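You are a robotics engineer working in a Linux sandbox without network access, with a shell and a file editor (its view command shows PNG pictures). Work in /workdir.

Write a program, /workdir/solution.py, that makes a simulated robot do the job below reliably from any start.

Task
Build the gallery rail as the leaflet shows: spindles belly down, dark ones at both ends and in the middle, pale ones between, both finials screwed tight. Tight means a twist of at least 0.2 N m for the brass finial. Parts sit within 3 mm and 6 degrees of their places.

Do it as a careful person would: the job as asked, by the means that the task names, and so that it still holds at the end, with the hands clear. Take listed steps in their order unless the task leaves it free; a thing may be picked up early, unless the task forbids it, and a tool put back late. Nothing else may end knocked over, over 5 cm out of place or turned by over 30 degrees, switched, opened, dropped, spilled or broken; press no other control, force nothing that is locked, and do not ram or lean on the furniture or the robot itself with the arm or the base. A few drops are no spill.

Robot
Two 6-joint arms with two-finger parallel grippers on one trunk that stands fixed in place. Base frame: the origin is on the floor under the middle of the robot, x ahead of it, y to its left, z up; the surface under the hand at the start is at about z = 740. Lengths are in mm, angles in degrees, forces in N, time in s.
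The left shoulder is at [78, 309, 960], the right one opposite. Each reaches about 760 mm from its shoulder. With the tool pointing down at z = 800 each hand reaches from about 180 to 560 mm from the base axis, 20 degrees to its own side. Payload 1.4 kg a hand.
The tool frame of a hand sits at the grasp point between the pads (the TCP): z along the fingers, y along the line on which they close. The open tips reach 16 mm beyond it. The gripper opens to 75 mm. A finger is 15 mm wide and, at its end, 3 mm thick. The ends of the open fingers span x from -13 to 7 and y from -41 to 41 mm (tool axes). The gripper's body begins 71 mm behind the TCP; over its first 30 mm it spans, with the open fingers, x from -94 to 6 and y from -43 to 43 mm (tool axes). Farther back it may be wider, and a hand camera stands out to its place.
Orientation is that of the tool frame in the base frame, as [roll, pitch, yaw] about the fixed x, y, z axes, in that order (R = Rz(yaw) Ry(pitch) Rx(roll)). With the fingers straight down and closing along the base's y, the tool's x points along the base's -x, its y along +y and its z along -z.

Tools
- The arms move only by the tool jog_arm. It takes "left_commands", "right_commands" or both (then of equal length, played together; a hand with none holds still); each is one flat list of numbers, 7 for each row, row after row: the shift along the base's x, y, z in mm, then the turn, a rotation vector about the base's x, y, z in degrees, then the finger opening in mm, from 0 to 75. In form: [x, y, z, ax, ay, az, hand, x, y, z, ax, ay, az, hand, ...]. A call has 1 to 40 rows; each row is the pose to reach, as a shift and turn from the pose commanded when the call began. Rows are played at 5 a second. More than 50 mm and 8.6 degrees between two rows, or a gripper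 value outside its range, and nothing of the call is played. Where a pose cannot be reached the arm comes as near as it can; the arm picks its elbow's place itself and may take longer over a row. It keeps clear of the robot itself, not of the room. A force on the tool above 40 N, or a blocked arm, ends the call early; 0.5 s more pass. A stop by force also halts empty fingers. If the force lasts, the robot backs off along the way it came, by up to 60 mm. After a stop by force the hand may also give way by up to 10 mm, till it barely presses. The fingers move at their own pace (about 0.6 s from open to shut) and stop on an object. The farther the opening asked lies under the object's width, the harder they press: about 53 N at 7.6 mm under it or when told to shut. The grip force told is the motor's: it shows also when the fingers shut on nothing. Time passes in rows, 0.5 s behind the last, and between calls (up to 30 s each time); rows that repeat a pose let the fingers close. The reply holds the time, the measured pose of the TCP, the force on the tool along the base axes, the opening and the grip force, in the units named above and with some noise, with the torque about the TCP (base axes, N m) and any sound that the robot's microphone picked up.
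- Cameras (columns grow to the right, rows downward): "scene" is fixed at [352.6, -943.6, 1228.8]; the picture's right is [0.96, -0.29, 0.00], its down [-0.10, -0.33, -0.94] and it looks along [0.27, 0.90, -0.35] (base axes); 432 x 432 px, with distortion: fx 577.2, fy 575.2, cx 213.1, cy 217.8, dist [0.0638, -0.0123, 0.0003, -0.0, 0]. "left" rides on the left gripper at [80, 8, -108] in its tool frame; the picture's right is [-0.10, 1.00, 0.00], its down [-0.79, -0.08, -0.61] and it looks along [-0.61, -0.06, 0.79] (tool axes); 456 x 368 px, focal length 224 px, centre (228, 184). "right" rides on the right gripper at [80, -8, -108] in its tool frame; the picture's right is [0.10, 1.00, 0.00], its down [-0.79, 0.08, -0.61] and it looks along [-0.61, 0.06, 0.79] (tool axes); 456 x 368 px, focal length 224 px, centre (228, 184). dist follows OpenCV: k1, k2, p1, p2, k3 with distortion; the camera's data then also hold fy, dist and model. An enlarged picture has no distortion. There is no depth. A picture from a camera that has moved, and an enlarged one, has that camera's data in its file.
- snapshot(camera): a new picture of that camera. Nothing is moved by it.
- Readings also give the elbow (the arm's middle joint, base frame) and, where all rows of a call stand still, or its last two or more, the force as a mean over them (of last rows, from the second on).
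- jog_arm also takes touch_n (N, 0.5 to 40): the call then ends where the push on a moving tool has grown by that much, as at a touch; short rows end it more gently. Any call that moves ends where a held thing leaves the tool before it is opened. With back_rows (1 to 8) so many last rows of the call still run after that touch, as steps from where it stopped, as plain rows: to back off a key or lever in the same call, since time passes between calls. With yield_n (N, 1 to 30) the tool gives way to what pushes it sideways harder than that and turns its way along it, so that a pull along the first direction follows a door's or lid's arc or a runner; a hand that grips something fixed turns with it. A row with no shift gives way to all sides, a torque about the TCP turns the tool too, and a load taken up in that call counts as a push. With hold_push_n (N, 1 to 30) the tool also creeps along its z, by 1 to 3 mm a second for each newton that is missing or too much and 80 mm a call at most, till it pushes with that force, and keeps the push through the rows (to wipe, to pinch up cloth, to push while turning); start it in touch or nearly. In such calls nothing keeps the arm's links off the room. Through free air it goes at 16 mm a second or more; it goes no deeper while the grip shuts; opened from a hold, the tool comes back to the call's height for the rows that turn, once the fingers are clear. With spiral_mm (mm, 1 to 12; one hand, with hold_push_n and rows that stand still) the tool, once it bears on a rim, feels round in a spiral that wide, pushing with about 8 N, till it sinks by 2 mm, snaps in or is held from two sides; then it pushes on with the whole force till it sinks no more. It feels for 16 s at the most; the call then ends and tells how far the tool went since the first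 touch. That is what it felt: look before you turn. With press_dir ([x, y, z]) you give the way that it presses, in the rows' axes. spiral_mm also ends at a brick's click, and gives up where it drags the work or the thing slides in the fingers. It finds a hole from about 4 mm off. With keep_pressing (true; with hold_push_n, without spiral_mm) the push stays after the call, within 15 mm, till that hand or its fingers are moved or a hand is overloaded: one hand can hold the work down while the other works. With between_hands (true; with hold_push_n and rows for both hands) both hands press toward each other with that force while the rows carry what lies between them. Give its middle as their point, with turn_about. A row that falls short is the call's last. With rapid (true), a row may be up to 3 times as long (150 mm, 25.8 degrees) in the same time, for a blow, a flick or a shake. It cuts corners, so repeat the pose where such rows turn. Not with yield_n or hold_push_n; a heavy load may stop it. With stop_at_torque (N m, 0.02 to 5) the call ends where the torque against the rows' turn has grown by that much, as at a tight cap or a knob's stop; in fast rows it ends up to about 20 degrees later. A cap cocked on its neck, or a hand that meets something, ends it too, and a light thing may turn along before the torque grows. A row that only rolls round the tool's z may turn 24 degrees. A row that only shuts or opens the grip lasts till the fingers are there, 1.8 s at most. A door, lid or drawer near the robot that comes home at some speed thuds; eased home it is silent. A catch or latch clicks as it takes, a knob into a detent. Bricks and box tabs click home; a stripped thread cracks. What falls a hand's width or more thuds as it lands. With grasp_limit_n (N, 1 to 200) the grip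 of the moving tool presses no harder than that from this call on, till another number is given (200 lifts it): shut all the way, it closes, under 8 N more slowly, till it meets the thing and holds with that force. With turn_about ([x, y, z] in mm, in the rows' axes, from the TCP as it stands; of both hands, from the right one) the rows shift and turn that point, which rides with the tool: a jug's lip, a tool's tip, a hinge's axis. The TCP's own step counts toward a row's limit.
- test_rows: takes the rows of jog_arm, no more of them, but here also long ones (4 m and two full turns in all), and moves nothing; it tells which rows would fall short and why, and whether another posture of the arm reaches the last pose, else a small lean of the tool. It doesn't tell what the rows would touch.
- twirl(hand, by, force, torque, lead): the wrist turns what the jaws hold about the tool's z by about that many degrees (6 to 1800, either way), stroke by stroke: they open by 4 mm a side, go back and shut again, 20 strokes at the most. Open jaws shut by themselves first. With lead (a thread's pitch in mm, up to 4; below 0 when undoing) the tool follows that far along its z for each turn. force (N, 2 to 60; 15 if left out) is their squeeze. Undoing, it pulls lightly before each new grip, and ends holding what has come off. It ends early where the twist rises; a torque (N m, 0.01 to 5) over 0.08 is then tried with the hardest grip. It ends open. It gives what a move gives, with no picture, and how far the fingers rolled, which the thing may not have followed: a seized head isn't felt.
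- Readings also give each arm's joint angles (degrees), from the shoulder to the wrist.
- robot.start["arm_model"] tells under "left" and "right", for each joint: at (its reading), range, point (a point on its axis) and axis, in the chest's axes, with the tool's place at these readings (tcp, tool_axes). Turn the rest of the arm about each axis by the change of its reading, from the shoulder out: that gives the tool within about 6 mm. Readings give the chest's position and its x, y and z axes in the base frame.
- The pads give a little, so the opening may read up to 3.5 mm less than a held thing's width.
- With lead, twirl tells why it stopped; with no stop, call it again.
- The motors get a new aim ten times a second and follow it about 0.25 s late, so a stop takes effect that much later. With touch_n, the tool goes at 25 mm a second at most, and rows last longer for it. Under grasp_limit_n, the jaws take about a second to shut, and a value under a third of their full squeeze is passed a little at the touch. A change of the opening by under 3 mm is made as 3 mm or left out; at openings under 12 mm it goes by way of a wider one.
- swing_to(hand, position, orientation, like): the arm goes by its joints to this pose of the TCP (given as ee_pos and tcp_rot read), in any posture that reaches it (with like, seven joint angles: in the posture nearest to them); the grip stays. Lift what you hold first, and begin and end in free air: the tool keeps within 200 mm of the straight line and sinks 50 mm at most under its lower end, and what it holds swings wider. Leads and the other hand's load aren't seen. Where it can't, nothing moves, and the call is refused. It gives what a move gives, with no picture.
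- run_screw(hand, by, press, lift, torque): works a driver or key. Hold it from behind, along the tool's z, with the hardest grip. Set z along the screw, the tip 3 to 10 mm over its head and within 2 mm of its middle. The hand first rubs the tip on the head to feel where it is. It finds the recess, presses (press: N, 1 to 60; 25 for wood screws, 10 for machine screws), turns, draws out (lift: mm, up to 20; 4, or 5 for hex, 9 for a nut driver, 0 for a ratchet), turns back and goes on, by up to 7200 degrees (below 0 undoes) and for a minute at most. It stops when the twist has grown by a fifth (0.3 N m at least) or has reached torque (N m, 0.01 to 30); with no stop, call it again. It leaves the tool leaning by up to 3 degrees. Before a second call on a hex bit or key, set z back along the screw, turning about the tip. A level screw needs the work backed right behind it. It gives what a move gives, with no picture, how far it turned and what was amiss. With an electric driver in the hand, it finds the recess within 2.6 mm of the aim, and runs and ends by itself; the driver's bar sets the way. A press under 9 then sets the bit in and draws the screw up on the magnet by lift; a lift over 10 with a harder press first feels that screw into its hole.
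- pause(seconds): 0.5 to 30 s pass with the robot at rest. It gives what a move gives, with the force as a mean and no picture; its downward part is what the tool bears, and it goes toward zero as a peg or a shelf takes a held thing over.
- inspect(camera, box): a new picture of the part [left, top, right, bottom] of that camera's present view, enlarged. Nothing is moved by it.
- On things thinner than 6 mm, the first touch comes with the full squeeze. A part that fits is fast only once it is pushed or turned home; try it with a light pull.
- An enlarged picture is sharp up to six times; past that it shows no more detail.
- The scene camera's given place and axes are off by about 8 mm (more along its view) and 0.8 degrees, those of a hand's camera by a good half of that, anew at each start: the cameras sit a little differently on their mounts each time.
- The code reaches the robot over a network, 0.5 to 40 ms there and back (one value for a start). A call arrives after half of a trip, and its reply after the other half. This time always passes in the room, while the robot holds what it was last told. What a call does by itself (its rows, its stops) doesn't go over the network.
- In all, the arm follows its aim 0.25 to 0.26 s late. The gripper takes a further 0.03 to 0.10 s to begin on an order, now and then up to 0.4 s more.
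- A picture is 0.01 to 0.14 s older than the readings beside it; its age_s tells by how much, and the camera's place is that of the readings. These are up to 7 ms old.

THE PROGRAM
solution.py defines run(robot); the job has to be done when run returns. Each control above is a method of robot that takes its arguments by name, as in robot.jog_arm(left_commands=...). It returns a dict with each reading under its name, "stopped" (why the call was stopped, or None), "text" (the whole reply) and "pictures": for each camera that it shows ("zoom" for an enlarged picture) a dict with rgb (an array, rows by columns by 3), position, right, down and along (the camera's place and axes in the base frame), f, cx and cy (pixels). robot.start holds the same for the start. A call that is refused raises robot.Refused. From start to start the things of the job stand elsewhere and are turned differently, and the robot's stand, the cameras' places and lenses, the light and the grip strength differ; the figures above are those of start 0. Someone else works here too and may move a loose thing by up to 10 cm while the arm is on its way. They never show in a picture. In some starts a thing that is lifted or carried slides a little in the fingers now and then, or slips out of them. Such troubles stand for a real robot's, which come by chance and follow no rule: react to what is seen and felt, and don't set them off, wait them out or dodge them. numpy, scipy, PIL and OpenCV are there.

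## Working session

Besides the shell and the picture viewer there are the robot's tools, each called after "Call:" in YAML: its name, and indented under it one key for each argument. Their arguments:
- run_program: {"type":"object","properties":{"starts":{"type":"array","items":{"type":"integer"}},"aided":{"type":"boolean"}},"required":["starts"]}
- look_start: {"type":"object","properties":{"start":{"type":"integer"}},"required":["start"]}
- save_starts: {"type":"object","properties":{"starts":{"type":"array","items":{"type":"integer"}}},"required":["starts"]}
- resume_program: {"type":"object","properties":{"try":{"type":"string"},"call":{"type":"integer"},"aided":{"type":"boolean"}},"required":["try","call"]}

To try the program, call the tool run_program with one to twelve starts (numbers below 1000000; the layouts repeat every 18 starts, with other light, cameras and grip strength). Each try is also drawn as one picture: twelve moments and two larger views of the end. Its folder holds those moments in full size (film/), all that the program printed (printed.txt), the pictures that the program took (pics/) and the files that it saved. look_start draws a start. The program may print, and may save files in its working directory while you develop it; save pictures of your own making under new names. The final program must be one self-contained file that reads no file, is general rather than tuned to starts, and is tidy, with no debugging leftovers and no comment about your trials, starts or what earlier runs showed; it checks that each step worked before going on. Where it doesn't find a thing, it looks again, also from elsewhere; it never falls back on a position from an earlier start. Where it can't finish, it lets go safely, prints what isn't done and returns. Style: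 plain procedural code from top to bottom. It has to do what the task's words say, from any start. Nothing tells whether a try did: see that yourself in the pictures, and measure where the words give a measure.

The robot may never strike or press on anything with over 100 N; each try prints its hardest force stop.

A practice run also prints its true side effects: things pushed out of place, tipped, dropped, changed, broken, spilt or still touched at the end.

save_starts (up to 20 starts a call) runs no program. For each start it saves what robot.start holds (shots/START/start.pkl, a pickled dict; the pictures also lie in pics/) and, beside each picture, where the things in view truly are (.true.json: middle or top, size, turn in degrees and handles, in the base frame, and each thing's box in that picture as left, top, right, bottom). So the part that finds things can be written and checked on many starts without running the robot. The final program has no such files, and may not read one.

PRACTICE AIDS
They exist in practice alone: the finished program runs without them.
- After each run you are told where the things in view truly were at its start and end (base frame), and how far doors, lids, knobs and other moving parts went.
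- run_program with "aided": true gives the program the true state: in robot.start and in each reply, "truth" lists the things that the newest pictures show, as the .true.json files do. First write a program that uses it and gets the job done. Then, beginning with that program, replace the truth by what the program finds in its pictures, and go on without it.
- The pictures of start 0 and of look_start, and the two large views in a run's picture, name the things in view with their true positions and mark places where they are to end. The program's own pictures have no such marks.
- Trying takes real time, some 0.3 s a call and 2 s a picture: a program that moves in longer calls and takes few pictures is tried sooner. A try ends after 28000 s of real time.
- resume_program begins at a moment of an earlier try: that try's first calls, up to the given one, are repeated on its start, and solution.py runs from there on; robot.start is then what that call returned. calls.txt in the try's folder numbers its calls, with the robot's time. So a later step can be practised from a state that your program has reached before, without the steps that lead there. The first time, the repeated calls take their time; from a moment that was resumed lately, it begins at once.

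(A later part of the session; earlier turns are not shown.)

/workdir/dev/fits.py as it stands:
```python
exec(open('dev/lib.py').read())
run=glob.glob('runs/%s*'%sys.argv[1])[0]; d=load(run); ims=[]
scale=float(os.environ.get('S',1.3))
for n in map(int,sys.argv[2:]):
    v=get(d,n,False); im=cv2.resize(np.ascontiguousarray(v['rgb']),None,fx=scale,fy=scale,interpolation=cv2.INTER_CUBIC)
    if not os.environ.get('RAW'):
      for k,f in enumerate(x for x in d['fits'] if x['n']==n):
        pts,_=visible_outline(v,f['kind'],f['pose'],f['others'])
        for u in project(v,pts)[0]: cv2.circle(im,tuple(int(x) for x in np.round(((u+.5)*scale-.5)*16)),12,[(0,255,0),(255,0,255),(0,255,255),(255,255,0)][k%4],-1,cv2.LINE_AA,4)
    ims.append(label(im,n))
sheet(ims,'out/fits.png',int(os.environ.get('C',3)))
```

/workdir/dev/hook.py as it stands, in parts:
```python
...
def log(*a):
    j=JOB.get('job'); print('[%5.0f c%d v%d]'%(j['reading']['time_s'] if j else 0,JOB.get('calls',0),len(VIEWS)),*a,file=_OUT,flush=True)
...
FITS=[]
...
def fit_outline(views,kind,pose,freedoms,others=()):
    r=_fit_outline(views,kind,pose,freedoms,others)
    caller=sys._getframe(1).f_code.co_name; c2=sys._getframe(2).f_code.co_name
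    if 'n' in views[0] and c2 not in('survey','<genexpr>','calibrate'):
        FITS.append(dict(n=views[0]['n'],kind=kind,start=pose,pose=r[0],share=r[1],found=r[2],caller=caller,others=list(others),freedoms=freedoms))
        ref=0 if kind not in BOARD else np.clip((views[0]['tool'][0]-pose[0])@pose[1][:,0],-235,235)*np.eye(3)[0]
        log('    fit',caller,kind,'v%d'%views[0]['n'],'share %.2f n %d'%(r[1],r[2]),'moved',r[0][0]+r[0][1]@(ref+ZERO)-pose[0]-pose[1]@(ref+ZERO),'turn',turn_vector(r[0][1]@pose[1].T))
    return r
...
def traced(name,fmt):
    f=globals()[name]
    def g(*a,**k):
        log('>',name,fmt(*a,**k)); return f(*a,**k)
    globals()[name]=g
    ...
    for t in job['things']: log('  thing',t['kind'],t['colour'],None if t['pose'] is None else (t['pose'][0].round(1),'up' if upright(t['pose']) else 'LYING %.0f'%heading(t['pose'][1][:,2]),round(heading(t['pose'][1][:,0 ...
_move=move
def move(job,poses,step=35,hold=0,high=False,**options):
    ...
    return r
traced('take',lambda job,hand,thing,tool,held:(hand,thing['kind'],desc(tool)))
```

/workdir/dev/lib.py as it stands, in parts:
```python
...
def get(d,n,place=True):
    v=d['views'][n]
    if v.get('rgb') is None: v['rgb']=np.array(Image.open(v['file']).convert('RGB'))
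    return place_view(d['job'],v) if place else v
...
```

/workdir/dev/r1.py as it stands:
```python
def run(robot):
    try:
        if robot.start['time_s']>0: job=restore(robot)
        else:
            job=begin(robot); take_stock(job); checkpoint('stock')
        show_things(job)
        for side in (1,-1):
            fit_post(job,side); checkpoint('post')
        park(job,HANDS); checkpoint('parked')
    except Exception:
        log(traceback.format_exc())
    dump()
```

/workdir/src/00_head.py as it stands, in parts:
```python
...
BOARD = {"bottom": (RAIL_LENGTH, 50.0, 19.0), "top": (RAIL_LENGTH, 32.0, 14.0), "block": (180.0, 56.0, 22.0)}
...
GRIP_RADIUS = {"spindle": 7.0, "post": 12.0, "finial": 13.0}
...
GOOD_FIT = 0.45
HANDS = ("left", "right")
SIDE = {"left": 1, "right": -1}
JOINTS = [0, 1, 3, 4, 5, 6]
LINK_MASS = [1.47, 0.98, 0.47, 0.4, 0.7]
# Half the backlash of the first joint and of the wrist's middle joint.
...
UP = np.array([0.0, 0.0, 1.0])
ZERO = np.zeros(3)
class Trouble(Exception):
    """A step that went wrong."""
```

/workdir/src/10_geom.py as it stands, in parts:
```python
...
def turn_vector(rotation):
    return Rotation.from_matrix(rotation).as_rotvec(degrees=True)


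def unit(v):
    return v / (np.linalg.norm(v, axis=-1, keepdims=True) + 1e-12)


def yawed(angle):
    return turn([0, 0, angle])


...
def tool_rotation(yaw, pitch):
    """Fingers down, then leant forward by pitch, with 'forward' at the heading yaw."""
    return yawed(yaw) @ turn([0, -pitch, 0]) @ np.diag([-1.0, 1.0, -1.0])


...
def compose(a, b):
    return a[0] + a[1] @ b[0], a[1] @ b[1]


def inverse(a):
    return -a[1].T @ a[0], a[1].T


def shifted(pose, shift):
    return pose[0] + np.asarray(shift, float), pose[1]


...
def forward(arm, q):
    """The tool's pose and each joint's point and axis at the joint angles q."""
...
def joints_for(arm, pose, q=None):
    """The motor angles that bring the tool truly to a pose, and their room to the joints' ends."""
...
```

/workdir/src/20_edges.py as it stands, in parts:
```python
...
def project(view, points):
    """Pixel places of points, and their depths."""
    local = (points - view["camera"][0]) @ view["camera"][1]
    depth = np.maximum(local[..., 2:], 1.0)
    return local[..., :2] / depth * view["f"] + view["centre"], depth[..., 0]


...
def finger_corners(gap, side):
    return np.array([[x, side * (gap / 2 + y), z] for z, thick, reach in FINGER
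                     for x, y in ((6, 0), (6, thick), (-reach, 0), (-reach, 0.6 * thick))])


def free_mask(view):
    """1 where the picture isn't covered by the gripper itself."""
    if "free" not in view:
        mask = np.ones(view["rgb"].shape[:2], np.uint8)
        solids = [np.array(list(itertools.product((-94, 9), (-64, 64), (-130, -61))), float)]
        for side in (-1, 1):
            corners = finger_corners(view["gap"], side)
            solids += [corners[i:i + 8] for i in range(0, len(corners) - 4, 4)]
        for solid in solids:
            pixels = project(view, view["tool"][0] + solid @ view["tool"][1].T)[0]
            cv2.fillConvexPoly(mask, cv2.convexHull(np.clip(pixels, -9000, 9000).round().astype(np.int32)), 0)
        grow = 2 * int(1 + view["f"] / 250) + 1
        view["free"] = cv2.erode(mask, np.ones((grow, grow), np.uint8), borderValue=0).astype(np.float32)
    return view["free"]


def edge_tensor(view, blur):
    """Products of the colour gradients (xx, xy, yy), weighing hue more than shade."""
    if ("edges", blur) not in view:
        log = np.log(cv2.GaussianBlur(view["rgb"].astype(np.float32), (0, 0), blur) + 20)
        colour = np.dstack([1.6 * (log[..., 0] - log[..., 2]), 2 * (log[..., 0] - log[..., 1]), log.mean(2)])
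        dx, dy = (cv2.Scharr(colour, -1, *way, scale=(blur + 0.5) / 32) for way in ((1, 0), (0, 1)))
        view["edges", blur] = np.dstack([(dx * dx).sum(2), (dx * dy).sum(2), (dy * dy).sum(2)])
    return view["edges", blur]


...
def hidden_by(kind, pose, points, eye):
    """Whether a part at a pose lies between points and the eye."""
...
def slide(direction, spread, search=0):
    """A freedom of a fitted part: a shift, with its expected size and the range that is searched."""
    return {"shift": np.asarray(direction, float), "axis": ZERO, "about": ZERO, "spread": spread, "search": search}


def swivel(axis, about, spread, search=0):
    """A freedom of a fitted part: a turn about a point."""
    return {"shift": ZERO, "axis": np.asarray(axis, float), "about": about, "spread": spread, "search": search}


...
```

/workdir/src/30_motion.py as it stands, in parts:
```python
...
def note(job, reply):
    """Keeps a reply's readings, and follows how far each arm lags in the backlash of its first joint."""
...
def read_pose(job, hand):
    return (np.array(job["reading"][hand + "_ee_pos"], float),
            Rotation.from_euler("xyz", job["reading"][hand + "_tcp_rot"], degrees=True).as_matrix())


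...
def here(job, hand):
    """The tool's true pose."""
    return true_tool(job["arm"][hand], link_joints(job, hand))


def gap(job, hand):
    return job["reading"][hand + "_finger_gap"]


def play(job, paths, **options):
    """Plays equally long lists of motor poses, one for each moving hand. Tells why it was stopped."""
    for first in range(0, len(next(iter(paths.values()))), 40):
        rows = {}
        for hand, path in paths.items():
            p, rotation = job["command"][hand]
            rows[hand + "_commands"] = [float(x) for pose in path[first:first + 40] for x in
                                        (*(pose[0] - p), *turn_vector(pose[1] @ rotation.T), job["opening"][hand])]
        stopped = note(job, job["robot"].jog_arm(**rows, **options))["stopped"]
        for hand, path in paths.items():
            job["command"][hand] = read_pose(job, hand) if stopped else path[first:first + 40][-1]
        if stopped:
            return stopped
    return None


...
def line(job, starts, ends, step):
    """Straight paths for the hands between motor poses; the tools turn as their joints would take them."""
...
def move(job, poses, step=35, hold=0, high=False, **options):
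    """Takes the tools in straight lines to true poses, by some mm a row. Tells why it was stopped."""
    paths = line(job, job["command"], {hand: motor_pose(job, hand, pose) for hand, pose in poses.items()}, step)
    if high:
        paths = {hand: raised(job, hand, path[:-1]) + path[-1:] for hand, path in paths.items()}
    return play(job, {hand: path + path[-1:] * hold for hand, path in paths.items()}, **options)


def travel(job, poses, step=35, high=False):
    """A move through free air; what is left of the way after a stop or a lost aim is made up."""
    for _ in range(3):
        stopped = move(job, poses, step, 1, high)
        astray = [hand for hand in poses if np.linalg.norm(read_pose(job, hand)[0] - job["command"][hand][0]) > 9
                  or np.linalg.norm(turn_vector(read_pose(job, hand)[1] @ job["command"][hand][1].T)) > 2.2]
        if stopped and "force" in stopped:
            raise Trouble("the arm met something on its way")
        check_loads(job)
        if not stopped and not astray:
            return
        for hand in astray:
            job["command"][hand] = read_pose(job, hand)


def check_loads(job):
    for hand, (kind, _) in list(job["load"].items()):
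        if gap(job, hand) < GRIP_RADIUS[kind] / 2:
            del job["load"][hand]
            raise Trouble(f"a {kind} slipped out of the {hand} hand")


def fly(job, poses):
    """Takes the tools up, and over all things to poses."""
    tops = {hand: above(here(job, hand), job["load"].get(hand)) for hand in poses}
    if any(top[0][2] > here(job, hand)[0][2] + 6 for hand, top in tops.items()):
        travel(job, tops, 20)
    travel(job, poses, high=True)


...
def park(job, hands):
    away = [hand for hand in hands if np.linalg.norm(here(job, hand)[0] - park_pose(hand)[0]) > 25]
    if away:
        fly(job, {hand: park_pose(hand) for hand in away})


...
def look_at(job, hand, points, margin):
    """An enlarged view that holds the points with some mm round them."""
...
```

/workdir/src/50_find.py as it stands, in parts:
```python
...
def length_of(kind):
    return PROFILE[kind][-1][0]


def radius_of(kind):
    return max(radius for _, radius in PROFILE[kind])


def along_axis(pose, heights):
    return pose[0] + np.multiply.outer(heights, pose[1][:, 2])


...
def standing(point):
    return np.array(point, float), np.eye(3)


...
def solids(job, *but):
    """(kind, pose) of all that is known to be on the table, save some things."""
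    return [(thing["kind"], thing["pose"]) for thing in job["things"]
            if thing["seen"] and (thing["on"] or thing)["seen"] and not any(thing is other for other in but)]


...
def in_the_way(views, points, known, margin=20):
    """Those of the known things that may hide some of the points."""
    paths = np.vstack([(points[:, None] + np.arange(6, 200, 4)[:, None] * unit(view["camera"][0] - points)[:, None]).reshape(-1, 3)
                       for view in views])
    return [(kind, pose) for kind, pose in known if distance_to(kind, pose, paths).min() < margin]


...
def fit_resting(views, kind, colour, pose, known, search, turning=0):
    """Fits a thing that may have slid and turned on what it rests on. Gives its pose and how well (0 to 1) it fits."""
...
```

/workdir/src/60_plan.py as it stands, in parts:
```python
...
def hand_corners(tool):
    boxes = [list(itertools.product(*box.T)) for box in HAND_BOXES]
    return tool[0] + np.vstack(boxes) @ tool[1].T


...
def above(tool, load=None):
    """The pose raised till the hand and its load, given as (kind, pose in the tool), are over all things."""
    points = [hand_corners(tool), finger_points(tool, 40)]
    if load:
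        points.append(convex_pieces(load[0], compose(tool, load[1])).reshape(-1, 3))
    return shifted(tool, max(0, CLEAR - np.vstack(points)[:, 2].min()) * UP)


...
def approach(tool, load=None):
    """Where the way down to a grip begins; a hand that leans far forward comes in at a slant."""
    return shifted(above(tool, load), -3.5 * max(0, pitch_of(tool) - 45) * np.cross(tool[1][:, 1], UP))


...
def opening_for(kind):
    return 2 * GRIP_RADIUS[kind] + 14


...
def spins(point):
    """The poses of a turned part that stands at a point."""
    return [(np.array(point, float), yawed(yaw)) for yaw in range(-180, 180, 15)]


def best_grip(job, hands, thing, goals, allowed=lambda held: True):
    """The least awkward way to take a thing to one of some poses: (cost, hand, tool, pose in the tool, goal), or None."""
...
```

```bash
cd /workdir
python3 - <<'EOF'
s=open('src/30_motion.py').read()
s=s.replace('''        stopped = note(job, job["robot"].jog_arm(**rows, **options))["stopped"]
''','''        reply = note(job, job["robot"].jog_arm(**rows, **options))
        stopped = reply["stopped"] or ("out of reach" if "out of reach" in reply["text"] else None)
''')
a=s.index('def travel('); b=s.index('def check_loads')
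s=s[:a]+'''def travel(job, poses, step=35, high=False):
    """A move through free air; what is left of the way after a stop or a lost aim is made up."""
    for _ in range(3):
        stopped = move(job, poses, step, 1, high)
        check_loads(job)
        if stopped and "force" in stopped:
            raise Trouble("the arm met something on its way")
        astray = [hand for hand in poses if np.linalg.norm(read_pose(job, hand)[0] - job["command"][hand][0]) > 16
                  or np.linalg.norm(turn_vector(read_pose(job, hand)[1] @ job["command"][hand][1].T)) > 3.5]
        if not stopped and not astray:
            return
        for hand in astray:
            job["command"][hand] = read_pose(job, hand)


'''+s[b:]
open('src/30_motion.py','w').write(s)

s=open('src/20_edges.py').read()
a=s.index('def free_mask'); b=s.index('def edge_tensor')
s=s[:a]+'''def free_mask(view):
    """1 where the picture isn't covered by the gripper itself, or by the other one if that is beside it."""
    if "free" not in view:
        mask = np.ones(view["rgb"].shape[:2], np.uint8)
        for tool, opening in [(view["tool"], view["gap"])] + view.get("beside", []):
            pieces = [np.array(list(itertools.product((-94, 9), (-64, 64), (-130, -61))), float)]
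            for side in (-1, 1):
                corners = finger_corners(opening, side)
                pieces += [corners[i:i + 8] for i in range(0, len(corners) - 4, 4)]
            for piece in pieces:
                pixels = project(view, tool[0] + piece @ tool[1].T)[0]
                cv2.fillConvexPoly(mask, cv2.convexHull(np.clip(pixels, -9000, 9000).round().astype(np.int32)), 0)
        grow = 2 * int(1 + view["f"] / 250) + 1
        view["free"] = cv2.erode(mask, np.ones((grow, grow), np.uint8), borderValue=0).astype(np.float32)
    return view["free"]


'''+s[b:]
open('src/20_edges.py','w').write(s)

s=open('src/00_head.py').read()
s=s.replace('''SIDE = {"left": 1, "right": -1}
''','''SIDE = {"left": 1, "right": -1}
OTHER = {"left": "right", "right": "left"}
''')
open('src/00_head.py','w').write(s)

s=open('src/60_plan.py').read()
s+='''def watch_pose(job, hand, point, working):
    """A pose from which a hand's camera sees a point from the side, while the other tool is at a working pose."""
    arm, other = job["arm"][hand], job["arm"][OTHER[hand]]
    joints = forward(other, joints_for(other, working)[0])[1]
    busy = np.vstack([hand_corners(working), working[0], np.linspace(joints[2], joints[4], 6)])
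    facing = unit((point - compose(working, other["mount"])[0]) * [1, 1, 0])
    sights, options = point + np.outer([1, 12, 30, 50], UP), []
    for way, distance, slope in itertools.product((25, 40, 55, 70, 85, 100), (280, 340, 420), (0.55, 0.8)):
        rotation = tool_rotation(-SIDE[hand] * way, 65 - np.degrees(np.arctan(slope)))
        forth = yawed(-SIDE[hand] * way)[:, 0]
        eye = point + distance * (slope * UP - forth)
        tool = eye - rotation @ arm["mount"][0], rotation
        apart = np.linalg.norm(np.vstack([hand_corners(tool), tool[0]])[:, None] - busy, axis=2).min()
        if apart > 110 and above(tool)[0][2] < tool[0][2] + 1 and joints_for(arm, tool)[1] > 5:
            hidden = sum(hidden_by(kind, pose, sights, eye).sum() for kind, pose in solids(job) if kind != "rod")
            options.append((hidden + 4 * (forth @ facing) ** 2 + abs(way - 60) / 40 + distance / 300 + slope + 100 / apart, tool))
    if not options:
        raise Trouble(f"the {hand} hand has no place to watch from")
    return min(options, key=lambda option: option[0])[1]


'''
open('src/60_plan.py','w').write(s)
EOF
cat > src/70_skills.py <<'EOF'
# ---------------------------------------------------------------- taking and setting in

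def creep(job, poses, point, end, tolerance):
    """Lowers the tools step by step, steering a point on each over its place in a pose, till it is end mm above it.

    The joints stick and lag, so each step goes by the readings. Tells whether the points got there.
    """
    for _ in range(45):
        misses = {hand: compose(here(job, hand), standing(point))[0] - compose(pose, standing(point))[0] for hand, pose in poses.items()}
        aligned = all(np.linalg.norm(miss[:2]) < tolerance or miss[2] < -2 for miss in misses.values())
        if aligned and all(miss[2] < end for miss in misses.values()):
            return True
        if any(read_pose(job, hand)[0][2] - job["command"][hand][0][2] > 14 for hand in poses):
            return False
        rows = {}
        for hand, miss in misses.items():
            down = np.clip(0.6 * (miss[2] - max(end, 0) - 2), 1.2, 8) * (miss[2] > end and (aligned or miss[2] > max(end, 0) + 4))
            rows[hand] = [shifted(job["command"][hand], np.r_[np.clip(-0.7 * miss[:2], -2.5, 2.5), -down])]
        play(job, rows)
        check_loads(job)
    return False


def ends_of(kind, pose):
    return along_axis(pose, np.array([0, length_of(kind)]))


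def look_again(job, hand, thing, search):
    """Fits a loose part anew from close by."""
    kind = thing["kind"]
    view = look_at(job, hand, ends_of(kind, thing["pose"]), radius_of(kind) + search + 6)
    pose, fit = fit_resting([view], kind, thing["colour"], thing["pose"], solids(job, thing), search, 2 * search)
    if fit < GOOD_FIT:
        thing["seen"] = False
        raise Trouble(f"a {kind} isn't where it was")
    thing["pose"] = pose


def take(job, hand, thing, tool, held):
    """Grips a part with the tool near a planned pose, and lifts it clear."""
    kind = thing["kind"]
    on_part = compose(inverse(thing["pose"]), tool)
    job["opening"][hand] = opening_for(kind)
    if SIDE[hand] * (tool[0][1] - here(job, OTHER[hand])[0][1]) < 300:
        park(job, [OTHER[hand]])
    fly(job, {hand: approach(tool)})
    look_again(job, hand, thing, 7)
    travel(job, {hand: shifted(compose(thing["pose"], on_part), 10 * UP)}, 15)
    look_again(job, hand, thing, 3)
    tool = compose(thing["pose"], on_part)
    creep(job, {hand: tool}, ZERO, 2, 1.2)
    set_fingers(job, {hand: 0})
    if abs(gap(job, hand) + 2 - 2 * GRIP_RADIUS[kind]) > 5:
        set_fingers(job, {hand: opening_for(kind)})
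        raise Trouble(f"the {hand} hand missed a {kind}")
    grip = compose(inverse(here(job, hand)), (thing["pose"][0], tool[1] @ held[1]))
    job["load"][hand] = kind, (grip[0] * [1, 0, 1], grip[1])
    thing.update(seen=False, on=None)
    travel(job, {hand: shifted(tool, 22 * UP)}, 5)
    travel(job, {hand: approach(tool, job["load"][hand])}, 15)


def across_view(view, point, spread, search):
    """The two freedoms of shifting that a view can tell at a point."""
    ray = unit(point - view["camera"][0])
    sideways = unit(np.cross(ray, UP))
    return [slide(sideways, 4, search), slide(np.cross(sideways, ray), spread, search)]


def fit_load(job, hand, views):
    """Fits the held part, which may have slid along its length or swung between the pads."""
    kind, held = job["load"][hand]
    tool = views[0]["tool"]
    pose, closing = compose(tool, held), tool[1][:, 1]
    axis, across = pose[1][:, 2], np.cross(pose[1][:, 2], closing)
    for search in (4, 14):
        freedoms = [slide(axis, search, search), slide(closing, 2, 1), slide(across, 3, 3),
                    swivel(closing, tool[0], search, 1.5 * search - 4), swivel(across, tool[0], 1)]
        fitted, share, _ = fit_outline(views, kind, pose, freedoms)
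        if share > 0.55:
            job["load"][hand] = kind, compose(inverse(tool), fitted)
            return
    raise Trouble(f"the {kind} in the {hand} hand can't be made out")


def sight(job, hand, host, mouth):
    """Looks with both hands at the held part and at the rail or rod that takes it. Gives the point where it enters."""
    kind, held = job["load"][hand]
    part = kind, compose(here(job, hand), held)
    points = np.vstack([ends_of(*part), mouth - 10 * UP])
    views = [look_at(job, hand, points, 30), look_at(job, OTHER[hand], points, 20)]
    pose = host["pose"]
    for view in views:
        others = in_the_way([view], mouth[None], solids(job, host), 70) + [part]
        freedoms = across_view(view, mouth, 0.5, 7) + [swivel(UP, mouth, 0.2)] * (host["kind"] in BOARD)
        fitted, share, found = fit_outline([view], host["kind"], pose, freedoms, others)
        if share < 0.45 or found < 15:
            job["bottom"]["seen"] = False
            raise Trouble("the bottom rail isn't where it was")
        shift = compose(fitted, compose(inverse(pose), standing(mouth)))[0] - mouth
        if view is views[0]:
            pose, mouth = fitted, mouth + shift
        else:
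            view.update(camera=shifted(view["camera"], -shift), tool=shifted(view["tool"], -shift),
                        beside=[(views[0]["tool"], views[0]["gap"])])
            del view["free"]
    fit_load(job, hand, views)
    return mouth


def set_in(job, hand, thing, goal, host, depth):
    """Brings the held part over its socket or rod, steers it in and lowers it by depth."""
    kind, entry = thing["kind"], goal[0] + depth * UP
    hover = compose(shifted(goal, (depth + 20) * UP), inverse(job["load"][hand][1]))
    fly(job, {hand: above(hover, job["load"][hand]), OTHER[hand]: watch_pose(job, OTHER[hand], entry, hover)})
    mouth = entry
    for _ in range(5):
        travel(job, {hand: compose((mouth + 20 * UP, goal[1]), inverse(job["load"][hand][1]))}, 15)
        for end in (5, -5):
            mouth = sight(job, hand, host, entry)
            held = job["load"][hand][1]
            tool = compose((mouth, goal[1]), inverse(held))
            entered = creep(job, {hand: tool}, held[0], end, 0.6 if end < 0 else 1.0)
        if entered:
            break
    else:
        raise Trouble(f"a {kind} doesn't go in")
    rest = compose(here(job, hand), held)[0][2] - mouth[2] + depth
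    play(job, line(job, job["command"], {hand: shifted(job["command"][hand], -(rest + 5) * UP)}, 6))
    del job["load"][hand]
    set_fingers(job, {hand: opening_for(kind)})
    thing.update(pose=goal, seen=True, on=job["bottom"], done=True)
    travel(job, {hand: above(shifted(tool, -depth * UP))}, 15)


def fit_post(job, side):
    rod = job["rods"][side]
    loose = [thing for thing in job["things"] if thing["kind"] == "post" and thing["seen"] and not thing["done"]]
    thing = max(loose, key=lambda post: side * post["pose"][0][1])
    _, hand, tool, held, goal = best_grip(job, HANDS, thing, spins(rod["pose"][0]))
    take(job, hand, thing, tool, held)
    set_in(job, hand, thing, goal, rod, length_of("rod"))


EOF
python3 - <<'EOF'
s=open('/workdir/dev/hook.py').read()
a=s.index('_move=move'); b=s.index("traced('take'")
s=s[:a]+'''_creep=creep; _play=play; TRACK=[]
def play(job,paths,**o):
    r=_play(job,paths,**o)
    if TRACK: TRACK[-1]()
    return r
def creep(job,poses,point,end,tolerance):
    rows=[]
    def f(): rows.append('|'.join('%.1f,%.1f,%.1f'%tuple(compose(here(job,h),standing(point))[0]-compose(p,standing(point))[0]) for h,p in poses.items()))
    f(); TRACK.append(f)
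    try: r=_creep(job,poses,point,end,tolerance)
    finally: TRACK.pop()
    log('    creep',end,r,len(rows),' '.join(rows),'lag',[round(read_pose(job,h)[0][2]-job['command'][h][0][2],1) for h in poses]); return r
_set_fingers=set_fingers
def set_fingers(job,openings,**o):
    before={h:here(job,h)[0] for h in openings}
    r=_set_fingers(job,openings,**o); log('    fingers',openings,[(before[h].round(1),(here(job,h)[0]-before[h]).round(1),gap(job,h),job['reading'][h+'_grip_force']) for h in openings]); return r
'''+s[b:]
s=s.replace("""FITS.append(dict(n=views[0]['n'],""","""for v in views: FITS.append(dict(n=v['n'],camera=v['camera'],tool=v['tool'],beside=v.get('beside',[]),""")
open('/workdir/dev/hook.py','w').write(s)
s=open('/workdir/dev/fits.py').read()
s=s.replace("        pts,_=visible_outline","        v=dict(v,camera=f['camera'],tool=f['tool'],beside=f['beside']); v.pop('free',0)\n        pts,_=visible_outline")
open('/workdir/dev/fits.py','w').write(s)
EOF
dev/build.sh dev/r1.py
```

```text
(no output)
```

Call:
resume_program:
  try: "runs/012_start7"
  call: 91

```text
start 7: the program ran to its end; ended at 104 s after 31 calls; force stops 0; side effects: gallery post0 is still touched; picture: runs/016_start7/film.png
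truly, at the start (base frame, mm): bottom rail middle [599.0, -46.0, 798.0], turned -96.0 degrees; top rail middle [435.0, -55.0, 747.0], turned -89.0 degrees; end post middle [505.0, 189.0, 775.0], turned -50.0 degrees; end post middle [365.0, -156.0, 775.0], turned 176.0 degrees; dark spindle middle [522.0, 255.0, 797.0], turned -85.0 degrees; pale spindle middle [566.0, 259.0, 797.0], turned -85.0 degrees; pale spindle middle [581.0, -352.0, 797.0], turned -96.0 degrees; dark spindle middle [538.0, -347.0, 797.0], turned -96.0 degrees; dark spindle middle [609.0, 263.0, 797.0], turned -85.0 degrees; pale spindle middle [494.0, -343.0, 797.0], turned -96.0 degrees; pale spindle middle [653.0, 267.0, 797.0], turned -85.0 degrees; dark spindle middle [625.0, -357.0, 797.0], turned -96.0 degrees; brass finial middle [499.0, 374.0, 757.0], turned -56.0 degrees; brass finial middle [507.0, -430.0, 757.0], turned -89.0 degrees; spindle block middle [588.0, 261.0, 751.0], turned -85.0 degrees; spindle block middle [560.0, -350.0, 751.0], turned -96.0 degrees
truly, at the end (base frame, mm): bottom rail middle [599.0, -46.0, 798.0], turned -96.0 degrees; top rail middle [435.0, -55.0, 747.0], turned -89.0 degrees; end post middle [600.0, 175.0, 883.0], turned -48.0 degrees; end post middle [365.0, -156.0, 775.0], turned 176.0 degrees; dark spindle middle [522.0, 255.0, 797.0], turned -85.0 degrees; pale spindle middle [566.0, 259.0, 797.0], turned -85.0 degrees; pale spindle middle [581.0, -352.0, 797.0], turned -96.0 degrees; dark spindle middle [538.0, -347.0, 797.0], turned -96.0 degrees; dark spindle middle [609.0, 263.0, 797.0], turned -85.0 degrees; pale spindle middle [494.0, -343.0, 797.0], turned -96.0 degrees; pale spindle middle [653.0, 267.0, 797.0], turned -85.0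 degrees; dark spindle middle [625.0, -357.0, 797.0], turned -96.0 degrees; brass finial middle [499.0, 374.0, 757.0], turned -56.0 degrees; brass finial middle [507.0, -430.0, 757.0], turned -89.0 degrees; spindle block middle [588.0, 261.0, 751.0], turned -85.0 degrees; leaflet middle [786.0, -180.0, 873.0], turned -86.0 degrees
```

```bash
cd /workdir && ls runs | tail -2; grep -v ' thing ' runs/016*/out.txt | cut -c1-600
```

```text
015_start7
016_start7
[   76 c91 v0] restored /workdir/runs/012_start7/ck_91.pkl
[   76 c91 v0] > take ('left', 'post', '[519.7 184.3 790.3] yaw -15 pitch 35')
[   80 c93 v1]     fit fit_resting post v0 share 0.88 n 221 moved [0.77 1.01 0.  ] turn [0. 0. 0.]
[   82 c95 v2]     fit fit_resting post v1 share 0.79 n 185 moved [-0.75  1.69  0.  ] turn [0. 0. 0.]
[   87 c101 v2]     creep 2 True 7 3.2,-0.6,13.6 -0.4,-1.1,6.9 -0.1,-0.5,5.8 0.0,-0.3,4.9 0.1,-0.4,3.1 0.4,-0.5,2.0 -0.3,-0.3,1.3 lag [np.float64(3.5)]
[   88 c102 v2]     fingers {'left': 0} [(array([519.4, 186.8, 791.5]), array([ 0.4, -0.1, -0.1]), 22.4, 55.0)]
[   96 c108 v4]     fit sight rod v2 share 0.92 n 66 moved [-0.06 -0.3   0.04] turn [0. 0. 0.]
[   96 c108 v4]     fit sight rod v3 share 0.59 n 32 moved [-2.36  1.66  0.  ] turn [0. 0. 0.]
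[   96 c108 v4]     fit fit_load post v2 share 0.84 n 228 moved [-0.98 -0.01 -0.39] turn [-0.5  -0.23  0.01]
[   98 c110 v4]     creep 5 True 3 -4.5,-1.3,5.4 -5.6,-0.4,0.7 -7.1,1.8,-4.8 lag [np.float64(-23.1)]
[   98 c112 v6]     fit sight rod v4 share 0.95 n 41 moved [-0.29 -0.97  0.02] turn [0. 0. 0.]
[   98 c112 v6]     fit sight rod v5 share 0.53 n 24 moved [-2.9   2.04  0.  ] turn [0. 0. 0.]
[   98 c112 v6]     fit fit_load post v4 share 0.64 n 173 moved [ 1.27 -0.43 -0.2 ] turn [-0.47 -1.29  0.  ]
[  102 c116 v6]     creep -5 False 5 -5.6,2.0,-5.0 -2.7,1.7,1.7 7.1,-1.0,16.7 9.2,-1.5,11.5 13.3,-2.4,23.6 lag [np.float64(18.0)]
[  103 c119 v8]     fit sight rod v6 share 0.52 n 31 moved [0.02 0.05 0.01] turn [0. 0. 0.]
[  103 c119 v8]     fit sight rod v7 share 0.73 n 40 moved [-2.28  1.61  0.01] turn [0. 0. 0.]
[  103 c119 v8]     fit fit_load post v6 share 0.55 n 150 moved [ 0.83 -0.16  0.09] turn [-0.09 -1.31 -0.02]
[  104 c120 v8]     creep 5 True 2 -9.4,1.7,6.0 -7.9,1.4,-4.5 lag [np.float64(-23.4)]
[  104 c122 v10]     fit sight rod v8 share 0.47 n 20 moved [-0.41 -1.32  0.  ] turn [0. 0. 0.]
[  104 c122 v10]     fit sight rod v9 share 0.59 n 26 moved [-2.7  1.9  0. ] turn [0. 0. 0.]
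[  104 c122 v10]     fit fit_load post v8 share 0.53 n 144 moved [-0.4   0.14  0.26] turn [0.   0.25 0.  ]
[  104 c122 v10]     fit fit_load post v8 share 0.32 n 97 moved [ 6.49 -1.21 -4.79] turn [-0.74 -5.82 -0.02]
[  104 c122 v10] Traceback (most recent call last):
  File "solution.py", line 1541, in run
    fit_post(job,side); checkpoint('post')
    ~~~~~~~~^^^^^^^^^^
  File "solution.py", line 1438, in fit_post
    set_in(job, hand, thing, goal, rod, length_of("rod"))
    ~~~~~~^^^^^^^^^^^^^^^^^^^^^^^^^^^^^^^^^^^^^^^^^^^^^^^
  File "solution.py", line 1416, in set_in
    mouth = sight(job, hand, host, entry)
  File "solution.py", line 1403, in sight
    fit_load(job, hand, views)
    ~~~~~~~~^^^^^^^^^^^^^^^^^^
  File "solution.py", line 1379, in fit_load
    raise Trouble(f"the {kind} in the {hand} hand can't be made out")
<run_path>.Trouble: the post in the left hand can't be made out
```

```bash
cd /workdir && wc -l src/*.py dev/*.py && cat src/00_head.py src/10_geom.py
```

```text
    72 src/00_head.py
   132 src/10_geom.py
   237 src/20_edges.py
   176 src/30_motion.py
   290 src/40_calib.py
   253 src/50_find.py
   136 src/60_plan.py
   144 src/70_skills.py
    21 src/90_main.py
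     8 dev/c1.py
    41 dev/c2.py
    31 dev/c3.py
     5 dev/c4.py
    18 dev/c5.py
    17 dev/c6.py
    13 dev/c7.py
    27 dev/e1.py
    33 dev/e2.py
    23 dev/e3.py
    15 dev/e4.py
    16 dev/e5.py
    29 dev/exp_head.py
    16 dev/f1.py
    12 dev/fits.py
    37 dev/g1.py
    38 dev/h1.py
    50 dev/h2.py
    38 dev/h3.py
    59 dev/h4.py
    72 dev/hook.py
    14 dev/j1.py
     5 dev/j1a.py
    12 dev/j2.py
    19 dev/j3.py
    40 dev/kin.py
    50 dev/lib.py
    15 dev/m1.py
    57 dev/m2.py
    11 dev/m3.py
    14 dev/m4.py
    16 dev/m5.py
    20 dev/m6.py
    15 dev/mont.py
    21 dev/p1.py
    12 dev/p2.py
    15 dev/p3.py
    34 dev/prof.py
    12 dev/r1.py
    19 dev/s1.py
    18 dev/s2.py
    18 dev/s3.py
    16 dev/s4.py
    12 dev/t1.py
     5 dev/t2.py
    16 dev/tab.py
  2545 total
"""Builds the gallery rail: posts, spindles, top rail and finials, in the leaflet's order.

The arms' readings are off by some degrees, so each arm is first calibrated on the holes of the
two rails. All parts are then found, gripped and set in by fitting their outlines to pictures
from the hand cameras. Lengths are in mm, angles in degrees; a pose is (position, rotation).
"""
import itertools

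import cv2
import numpy as np
from scipy import ndimage
from scipy.spatial.transform import Rotation

# ---------------------------------------------------------------- the kit and the robot

TABLE = 740.0
RAIL_LENGTH = 470.0
PITCH = 430.0 / 9
ROD_AT = 215.0
ROD_TOP = 855.0
SOCKETS = (np.arange(8) - 3.5) * PITCH
DARK, PALE = "red", "tan"
PATTERN = [DARK, PALE, PALE, DARK, DARK, PALE, PALE, DARK]
BLOCK_SLOTS = (np.arange(4) - 1.5) * 44.0
TENON = 12.0
RAILS = ("bottom", "top")
# Length, width and height of the boards, and the places and radii of their holes.
BOARD = {"bottom": (RAIL_LENGTH, 50.0, 19.0), "top": (RAIL_LENGTH, 32.0, 14.0), "block": (180.0, 56.0, 22.0)}
HOLES = {"bottom": [(s, 4.3) for s in SOCKETS],
         "top": [(-ROD_AT, 3.5)] + [(s, 4.3) for s in SOCKETS] + [(ROD_AT, 3.5)],
         "block": []}
# Turned parts as (height, radius) from the lower end up.
PROFILE = {
    "spindle": [(0, 2.2), (2, 4), (12, 4), (12, 8), (20, 8), (23, 5.5), (32, 9), (36, 9), (56, 4.8), (61, 4.8),
                (63.3, 6.8), (64.7, 6.8), (67, 4.8), (70, 7), (82, 7), (82, 4), (92, 4), (94, 2.2)],
    "post": [(0, 12), (16, 12), (22, 9.5), (27, 12), (43, 12), (48, 9.5), (54, 12), (70, 12)],
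    "finial": [(0, 8.5), (12.5, 8.5), (16.8, 12.5), (27, 12.5), (35, 2.5)],
    "rod": [(0, 3), (95, 3), (96, 2)]}

# At what height a part is gripped, and its radius there.
GRIP_AT = {"spindle": 77.0, "post": 52.0, "finial": 23.0}
GRIP_RADIUS = {"spindle": 7.0, "post": 12.0, "finial": 13.0}
# Kind, colour and number of all things, in the order in which they are looked for.
KIT = [("bottom", "red", 1), ("top", "red", 1), ("block", "tan", 2), ("spindle", DARK, 4), ("spindle", PALE, 4),
       ("post", "red", 2), ("finial", "brass", 2)]
# The part of the table that is searched, in cells, and the share of an outline that proves a thing.
CELL = 3.0
PLAN = np.array(np.meshgrid(np.arange(170, 880, CELL), np.arange(-640, 640, CELL), indexing="ij"))
GOOD_FIT = 0.45

HANDS = ("left", "right")
SIDE = {"left": 1, "right": -1}
OTHER = {"left": "right", "right": "left"}
JOINTS = [0, 1, 3, 4, 5, 6]
LINK_MASS = [1.47, 0.98, 0.47, 0.4, 0.7]
# Half the backlash of the first joint and of the wrist's middle joint.
BASE_PLAY, WRIST_PLAY = 0.07, 0.12
# A finger's outline as (tool z, thickness, reach toward the tool's -x).
FINGER = [(15.5, 2.9, 4), (6, 4.6, 11), (-12, 7.6, 20), (-30, 15, 36), (-48, 23, 62), (-62, 23, 94)]
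# The gripper's body, the wrist and the camera, as boxes (low corner, high corner) in the tool's frame.
HAND_BOXES = np.array([[[-94, -62, -105], [8, 62, -62]], [[-94, -50, -215], [8, 50, -105]],
                       [[0, -24, -150], [100, 24, -92]]], float)
# Nothing on the table reaches up to this height.
CLEAR = 868.0
UP = np.array([0.0, 0.0, 1.0])
ZERO = np.zeros(3)


class Trouble(Exception):
    """A step that went wrong."""


# ---------------------------------------------------------------- geometry and kinematics

def turn(vector):
    return cv2.Rodrigues(np.radians(np.asarray(vector, float)))[0]


def turn_vector(rotation):
    return Rotation.from_matrix(rotation).as_rotvec(degrees=True)


def unit(v):
    return v / (np.linalg.norm(v, axis=-1, keepdims=True) + 1e-12)


def yawed(angle):
    return turn([0, 0, angle])


def heading(v):
    return np.degrees(np.arctan2(v[1], v[0]))


def wrap(angle, period=360):
    return (angle + period / 2) % period - period / 2


def tool_rotation(yaw, pitch):
    """Fingers down, then leant forward by pitch, with 'forward' at the heading yaw."""
    return yawed(yaw) @ turn([0, -pitch, 0]) @ np.diag([-1.0, 1.0, -1.0])


def shortest_turn(a, b):
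    """The rotation that takes the direction a to the direction b."""
    axis = np.cross(a, b)
    return turn(unit(axis) * np.degrees(np.arctan2(np.linalg.norm(axis), a @ b)))


def compose(a, b):
    return a[0] + a[1] @ b[0], a[1] @ b[1]


def inverse(a):
    return -a[1].T @ a[0], a[1].T


def shifted(pose, shift):
    return pose[0] + np.asarray(shift, float), pose[1]


def read_arm(start, hand):
    """The arm's model, its camera's mount and its still unknown errors."""
    model, picture = start["arm_model"][hand], start["pictures"][hand]
    chest = np.array(start["chest position"], float)
    tool = np.array(model["tcp"]) + chest, Rotation.from_matrix(np.array(model["tool_axes"]).T).as_matrix()
    return {"at": np.array(model["at"])[JOINTS], "range": np.array(model["range"])[JOINTS], "tool": tool,
            "points": np.array(model["point"])[JOINTS] + chest, "axes": unit(np.array(model["axis"])[JOINTS]),
            "mount": compose(inverse(tool), picture_pose(picture)), "errors": ERROR_MEAN.copy(), "f": picture["f"],
            "centre": np.array([picture["cx"], picture["cy"]]), "size": np.array(np.shape(picture["rgb"])[1::-1])}


def picture_pose(picture):
    axes = np.array([picture["right"], picture["down"], picture["along"]], float).T
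    return np.array(picture["position"], float), Rotation.from_matrix(axes).as_matrix()


def forward(arm, q):
    """The tool's pose and each joint's point and axis at the joint angles q."""
    shift, rotation, points, axes = ZERO, np.eye(3), [], []
    for point, axis, angle in zip(arm["points"], arm["axes"], q - arm["at"]):
        points.append(shift + rotation @ point)
        axes.append(rotation @ axis)
        step = turn(axis * angle)
        shift, rotation = shift + rotation @ (point - step @ point), rotation @ step
    return compose((shift, rotation), arm["tool"]), np.array(points), np.array(axes)


def solve_joints(arm, pose, q=None):
    """The joint angles for a pose, and how far they fall short of it."""
    q = np.array(arm["at"] if q is None else q, float)
    for _ in range(40):
        (p, rotation), points, axes = forward(arm, q)
        miss = np.r_[pose[0] - p, 3 * turn_vector(pose[1] @ rotation.T)]
        jacobian = np.vstack([np.radians(np.cross(axes, p - points)).T, 3 * axes.T])
        step = np.linalg.solve(jacobian.T @ jacobian + 0.02 * np.eye(6), jacobian.T @ miss)
        new = np.clip(q + step * min(1, 25 / (np.abs(step).max() + 1e-9)), *arm["range"].T)
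        if np.abs(new - q).max() < 0.002:
            break
        q = new
    return q, np.linalg.norm(miss)


# An arm's errors: 6 joint offsets, 4 sags per N m, the base's shift and tilt, the camera's shift and turn.
ERROR_MEAN = np.r_[np.zeros(6), 0.06, 0.05, 0.35, 0.5, np.zeros(11)]
ERROR_SPREAD = np.r_[1, 1.2, 1.2, 3.5, 3, 3, 0.04, 0.06, 0.15, 0.4, 15, 6, 4, 0.3, 0.3, 4, 4, 4, 0.5, 0.5, 0.5]


def gravity_torques(arm, q):
    (_, rotation), points, axes = forward(arm, q)
    centres = np.array([(points[1] + points[2]) / 2, (points[2] + points[3]) / 2, points[3], points[4],
                        points[5] + 50 * rotation[:, 2]])
    weights = np.outer(LINK_MASS, -0.00981 * UP)
    return np.array([np.cross(centres[i - 1:] - points[i], weights[i - 1:]).sum(0) @ axes[i] for i in range(1, 5)])


def joint_errors(arm, q):
    torques = gravity_torques(arm, q)
    return arm["errors"][:6] + np.r_[0, arm["errors"][6:10] * torques, 0] + np.eye(6)[4] * WRIST_PLAY * np.tanh(torques[3] / 0.03)


def base_error(arm):
    tilt = turn(np.r_[arm["errors"][13:15], 0])
    return arm["errors"][10:13] + arm["points"][0] - tilt @ arm["points"][0], tilt


def true_tool(arm, q):
    """Where the tool truly is when its motors read q."""
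    return compose(base_error(arm), forward(arm, q + joint_errors(arm, q))[0])


def true_mount(arm):
    return compose(arm["mount"], (arm["errors"][15:18], turn(arm["errors"][18:21])))


def joints_for(arm, pose, q=None):
    """The motor angles that bring the tool truly to a pose, and their room to the joints' ends."""
    free = dict(arm, range=arm["range"] + [-8, 8])
    q, miss = solve_joints(free, compose(inverse(base_error(arm)), pose), q)
    q = q - joint_errors(arm, q - joint_errors(arm, q))
    low, high = arm["range"].T + [[0, 0, 22, 0, 0, 0], [0, 0, 0, 0, 0, 0]]
    return q, min((q - low).min(), (high - q).min()) if miss < 0.3 else -10 - miss
```

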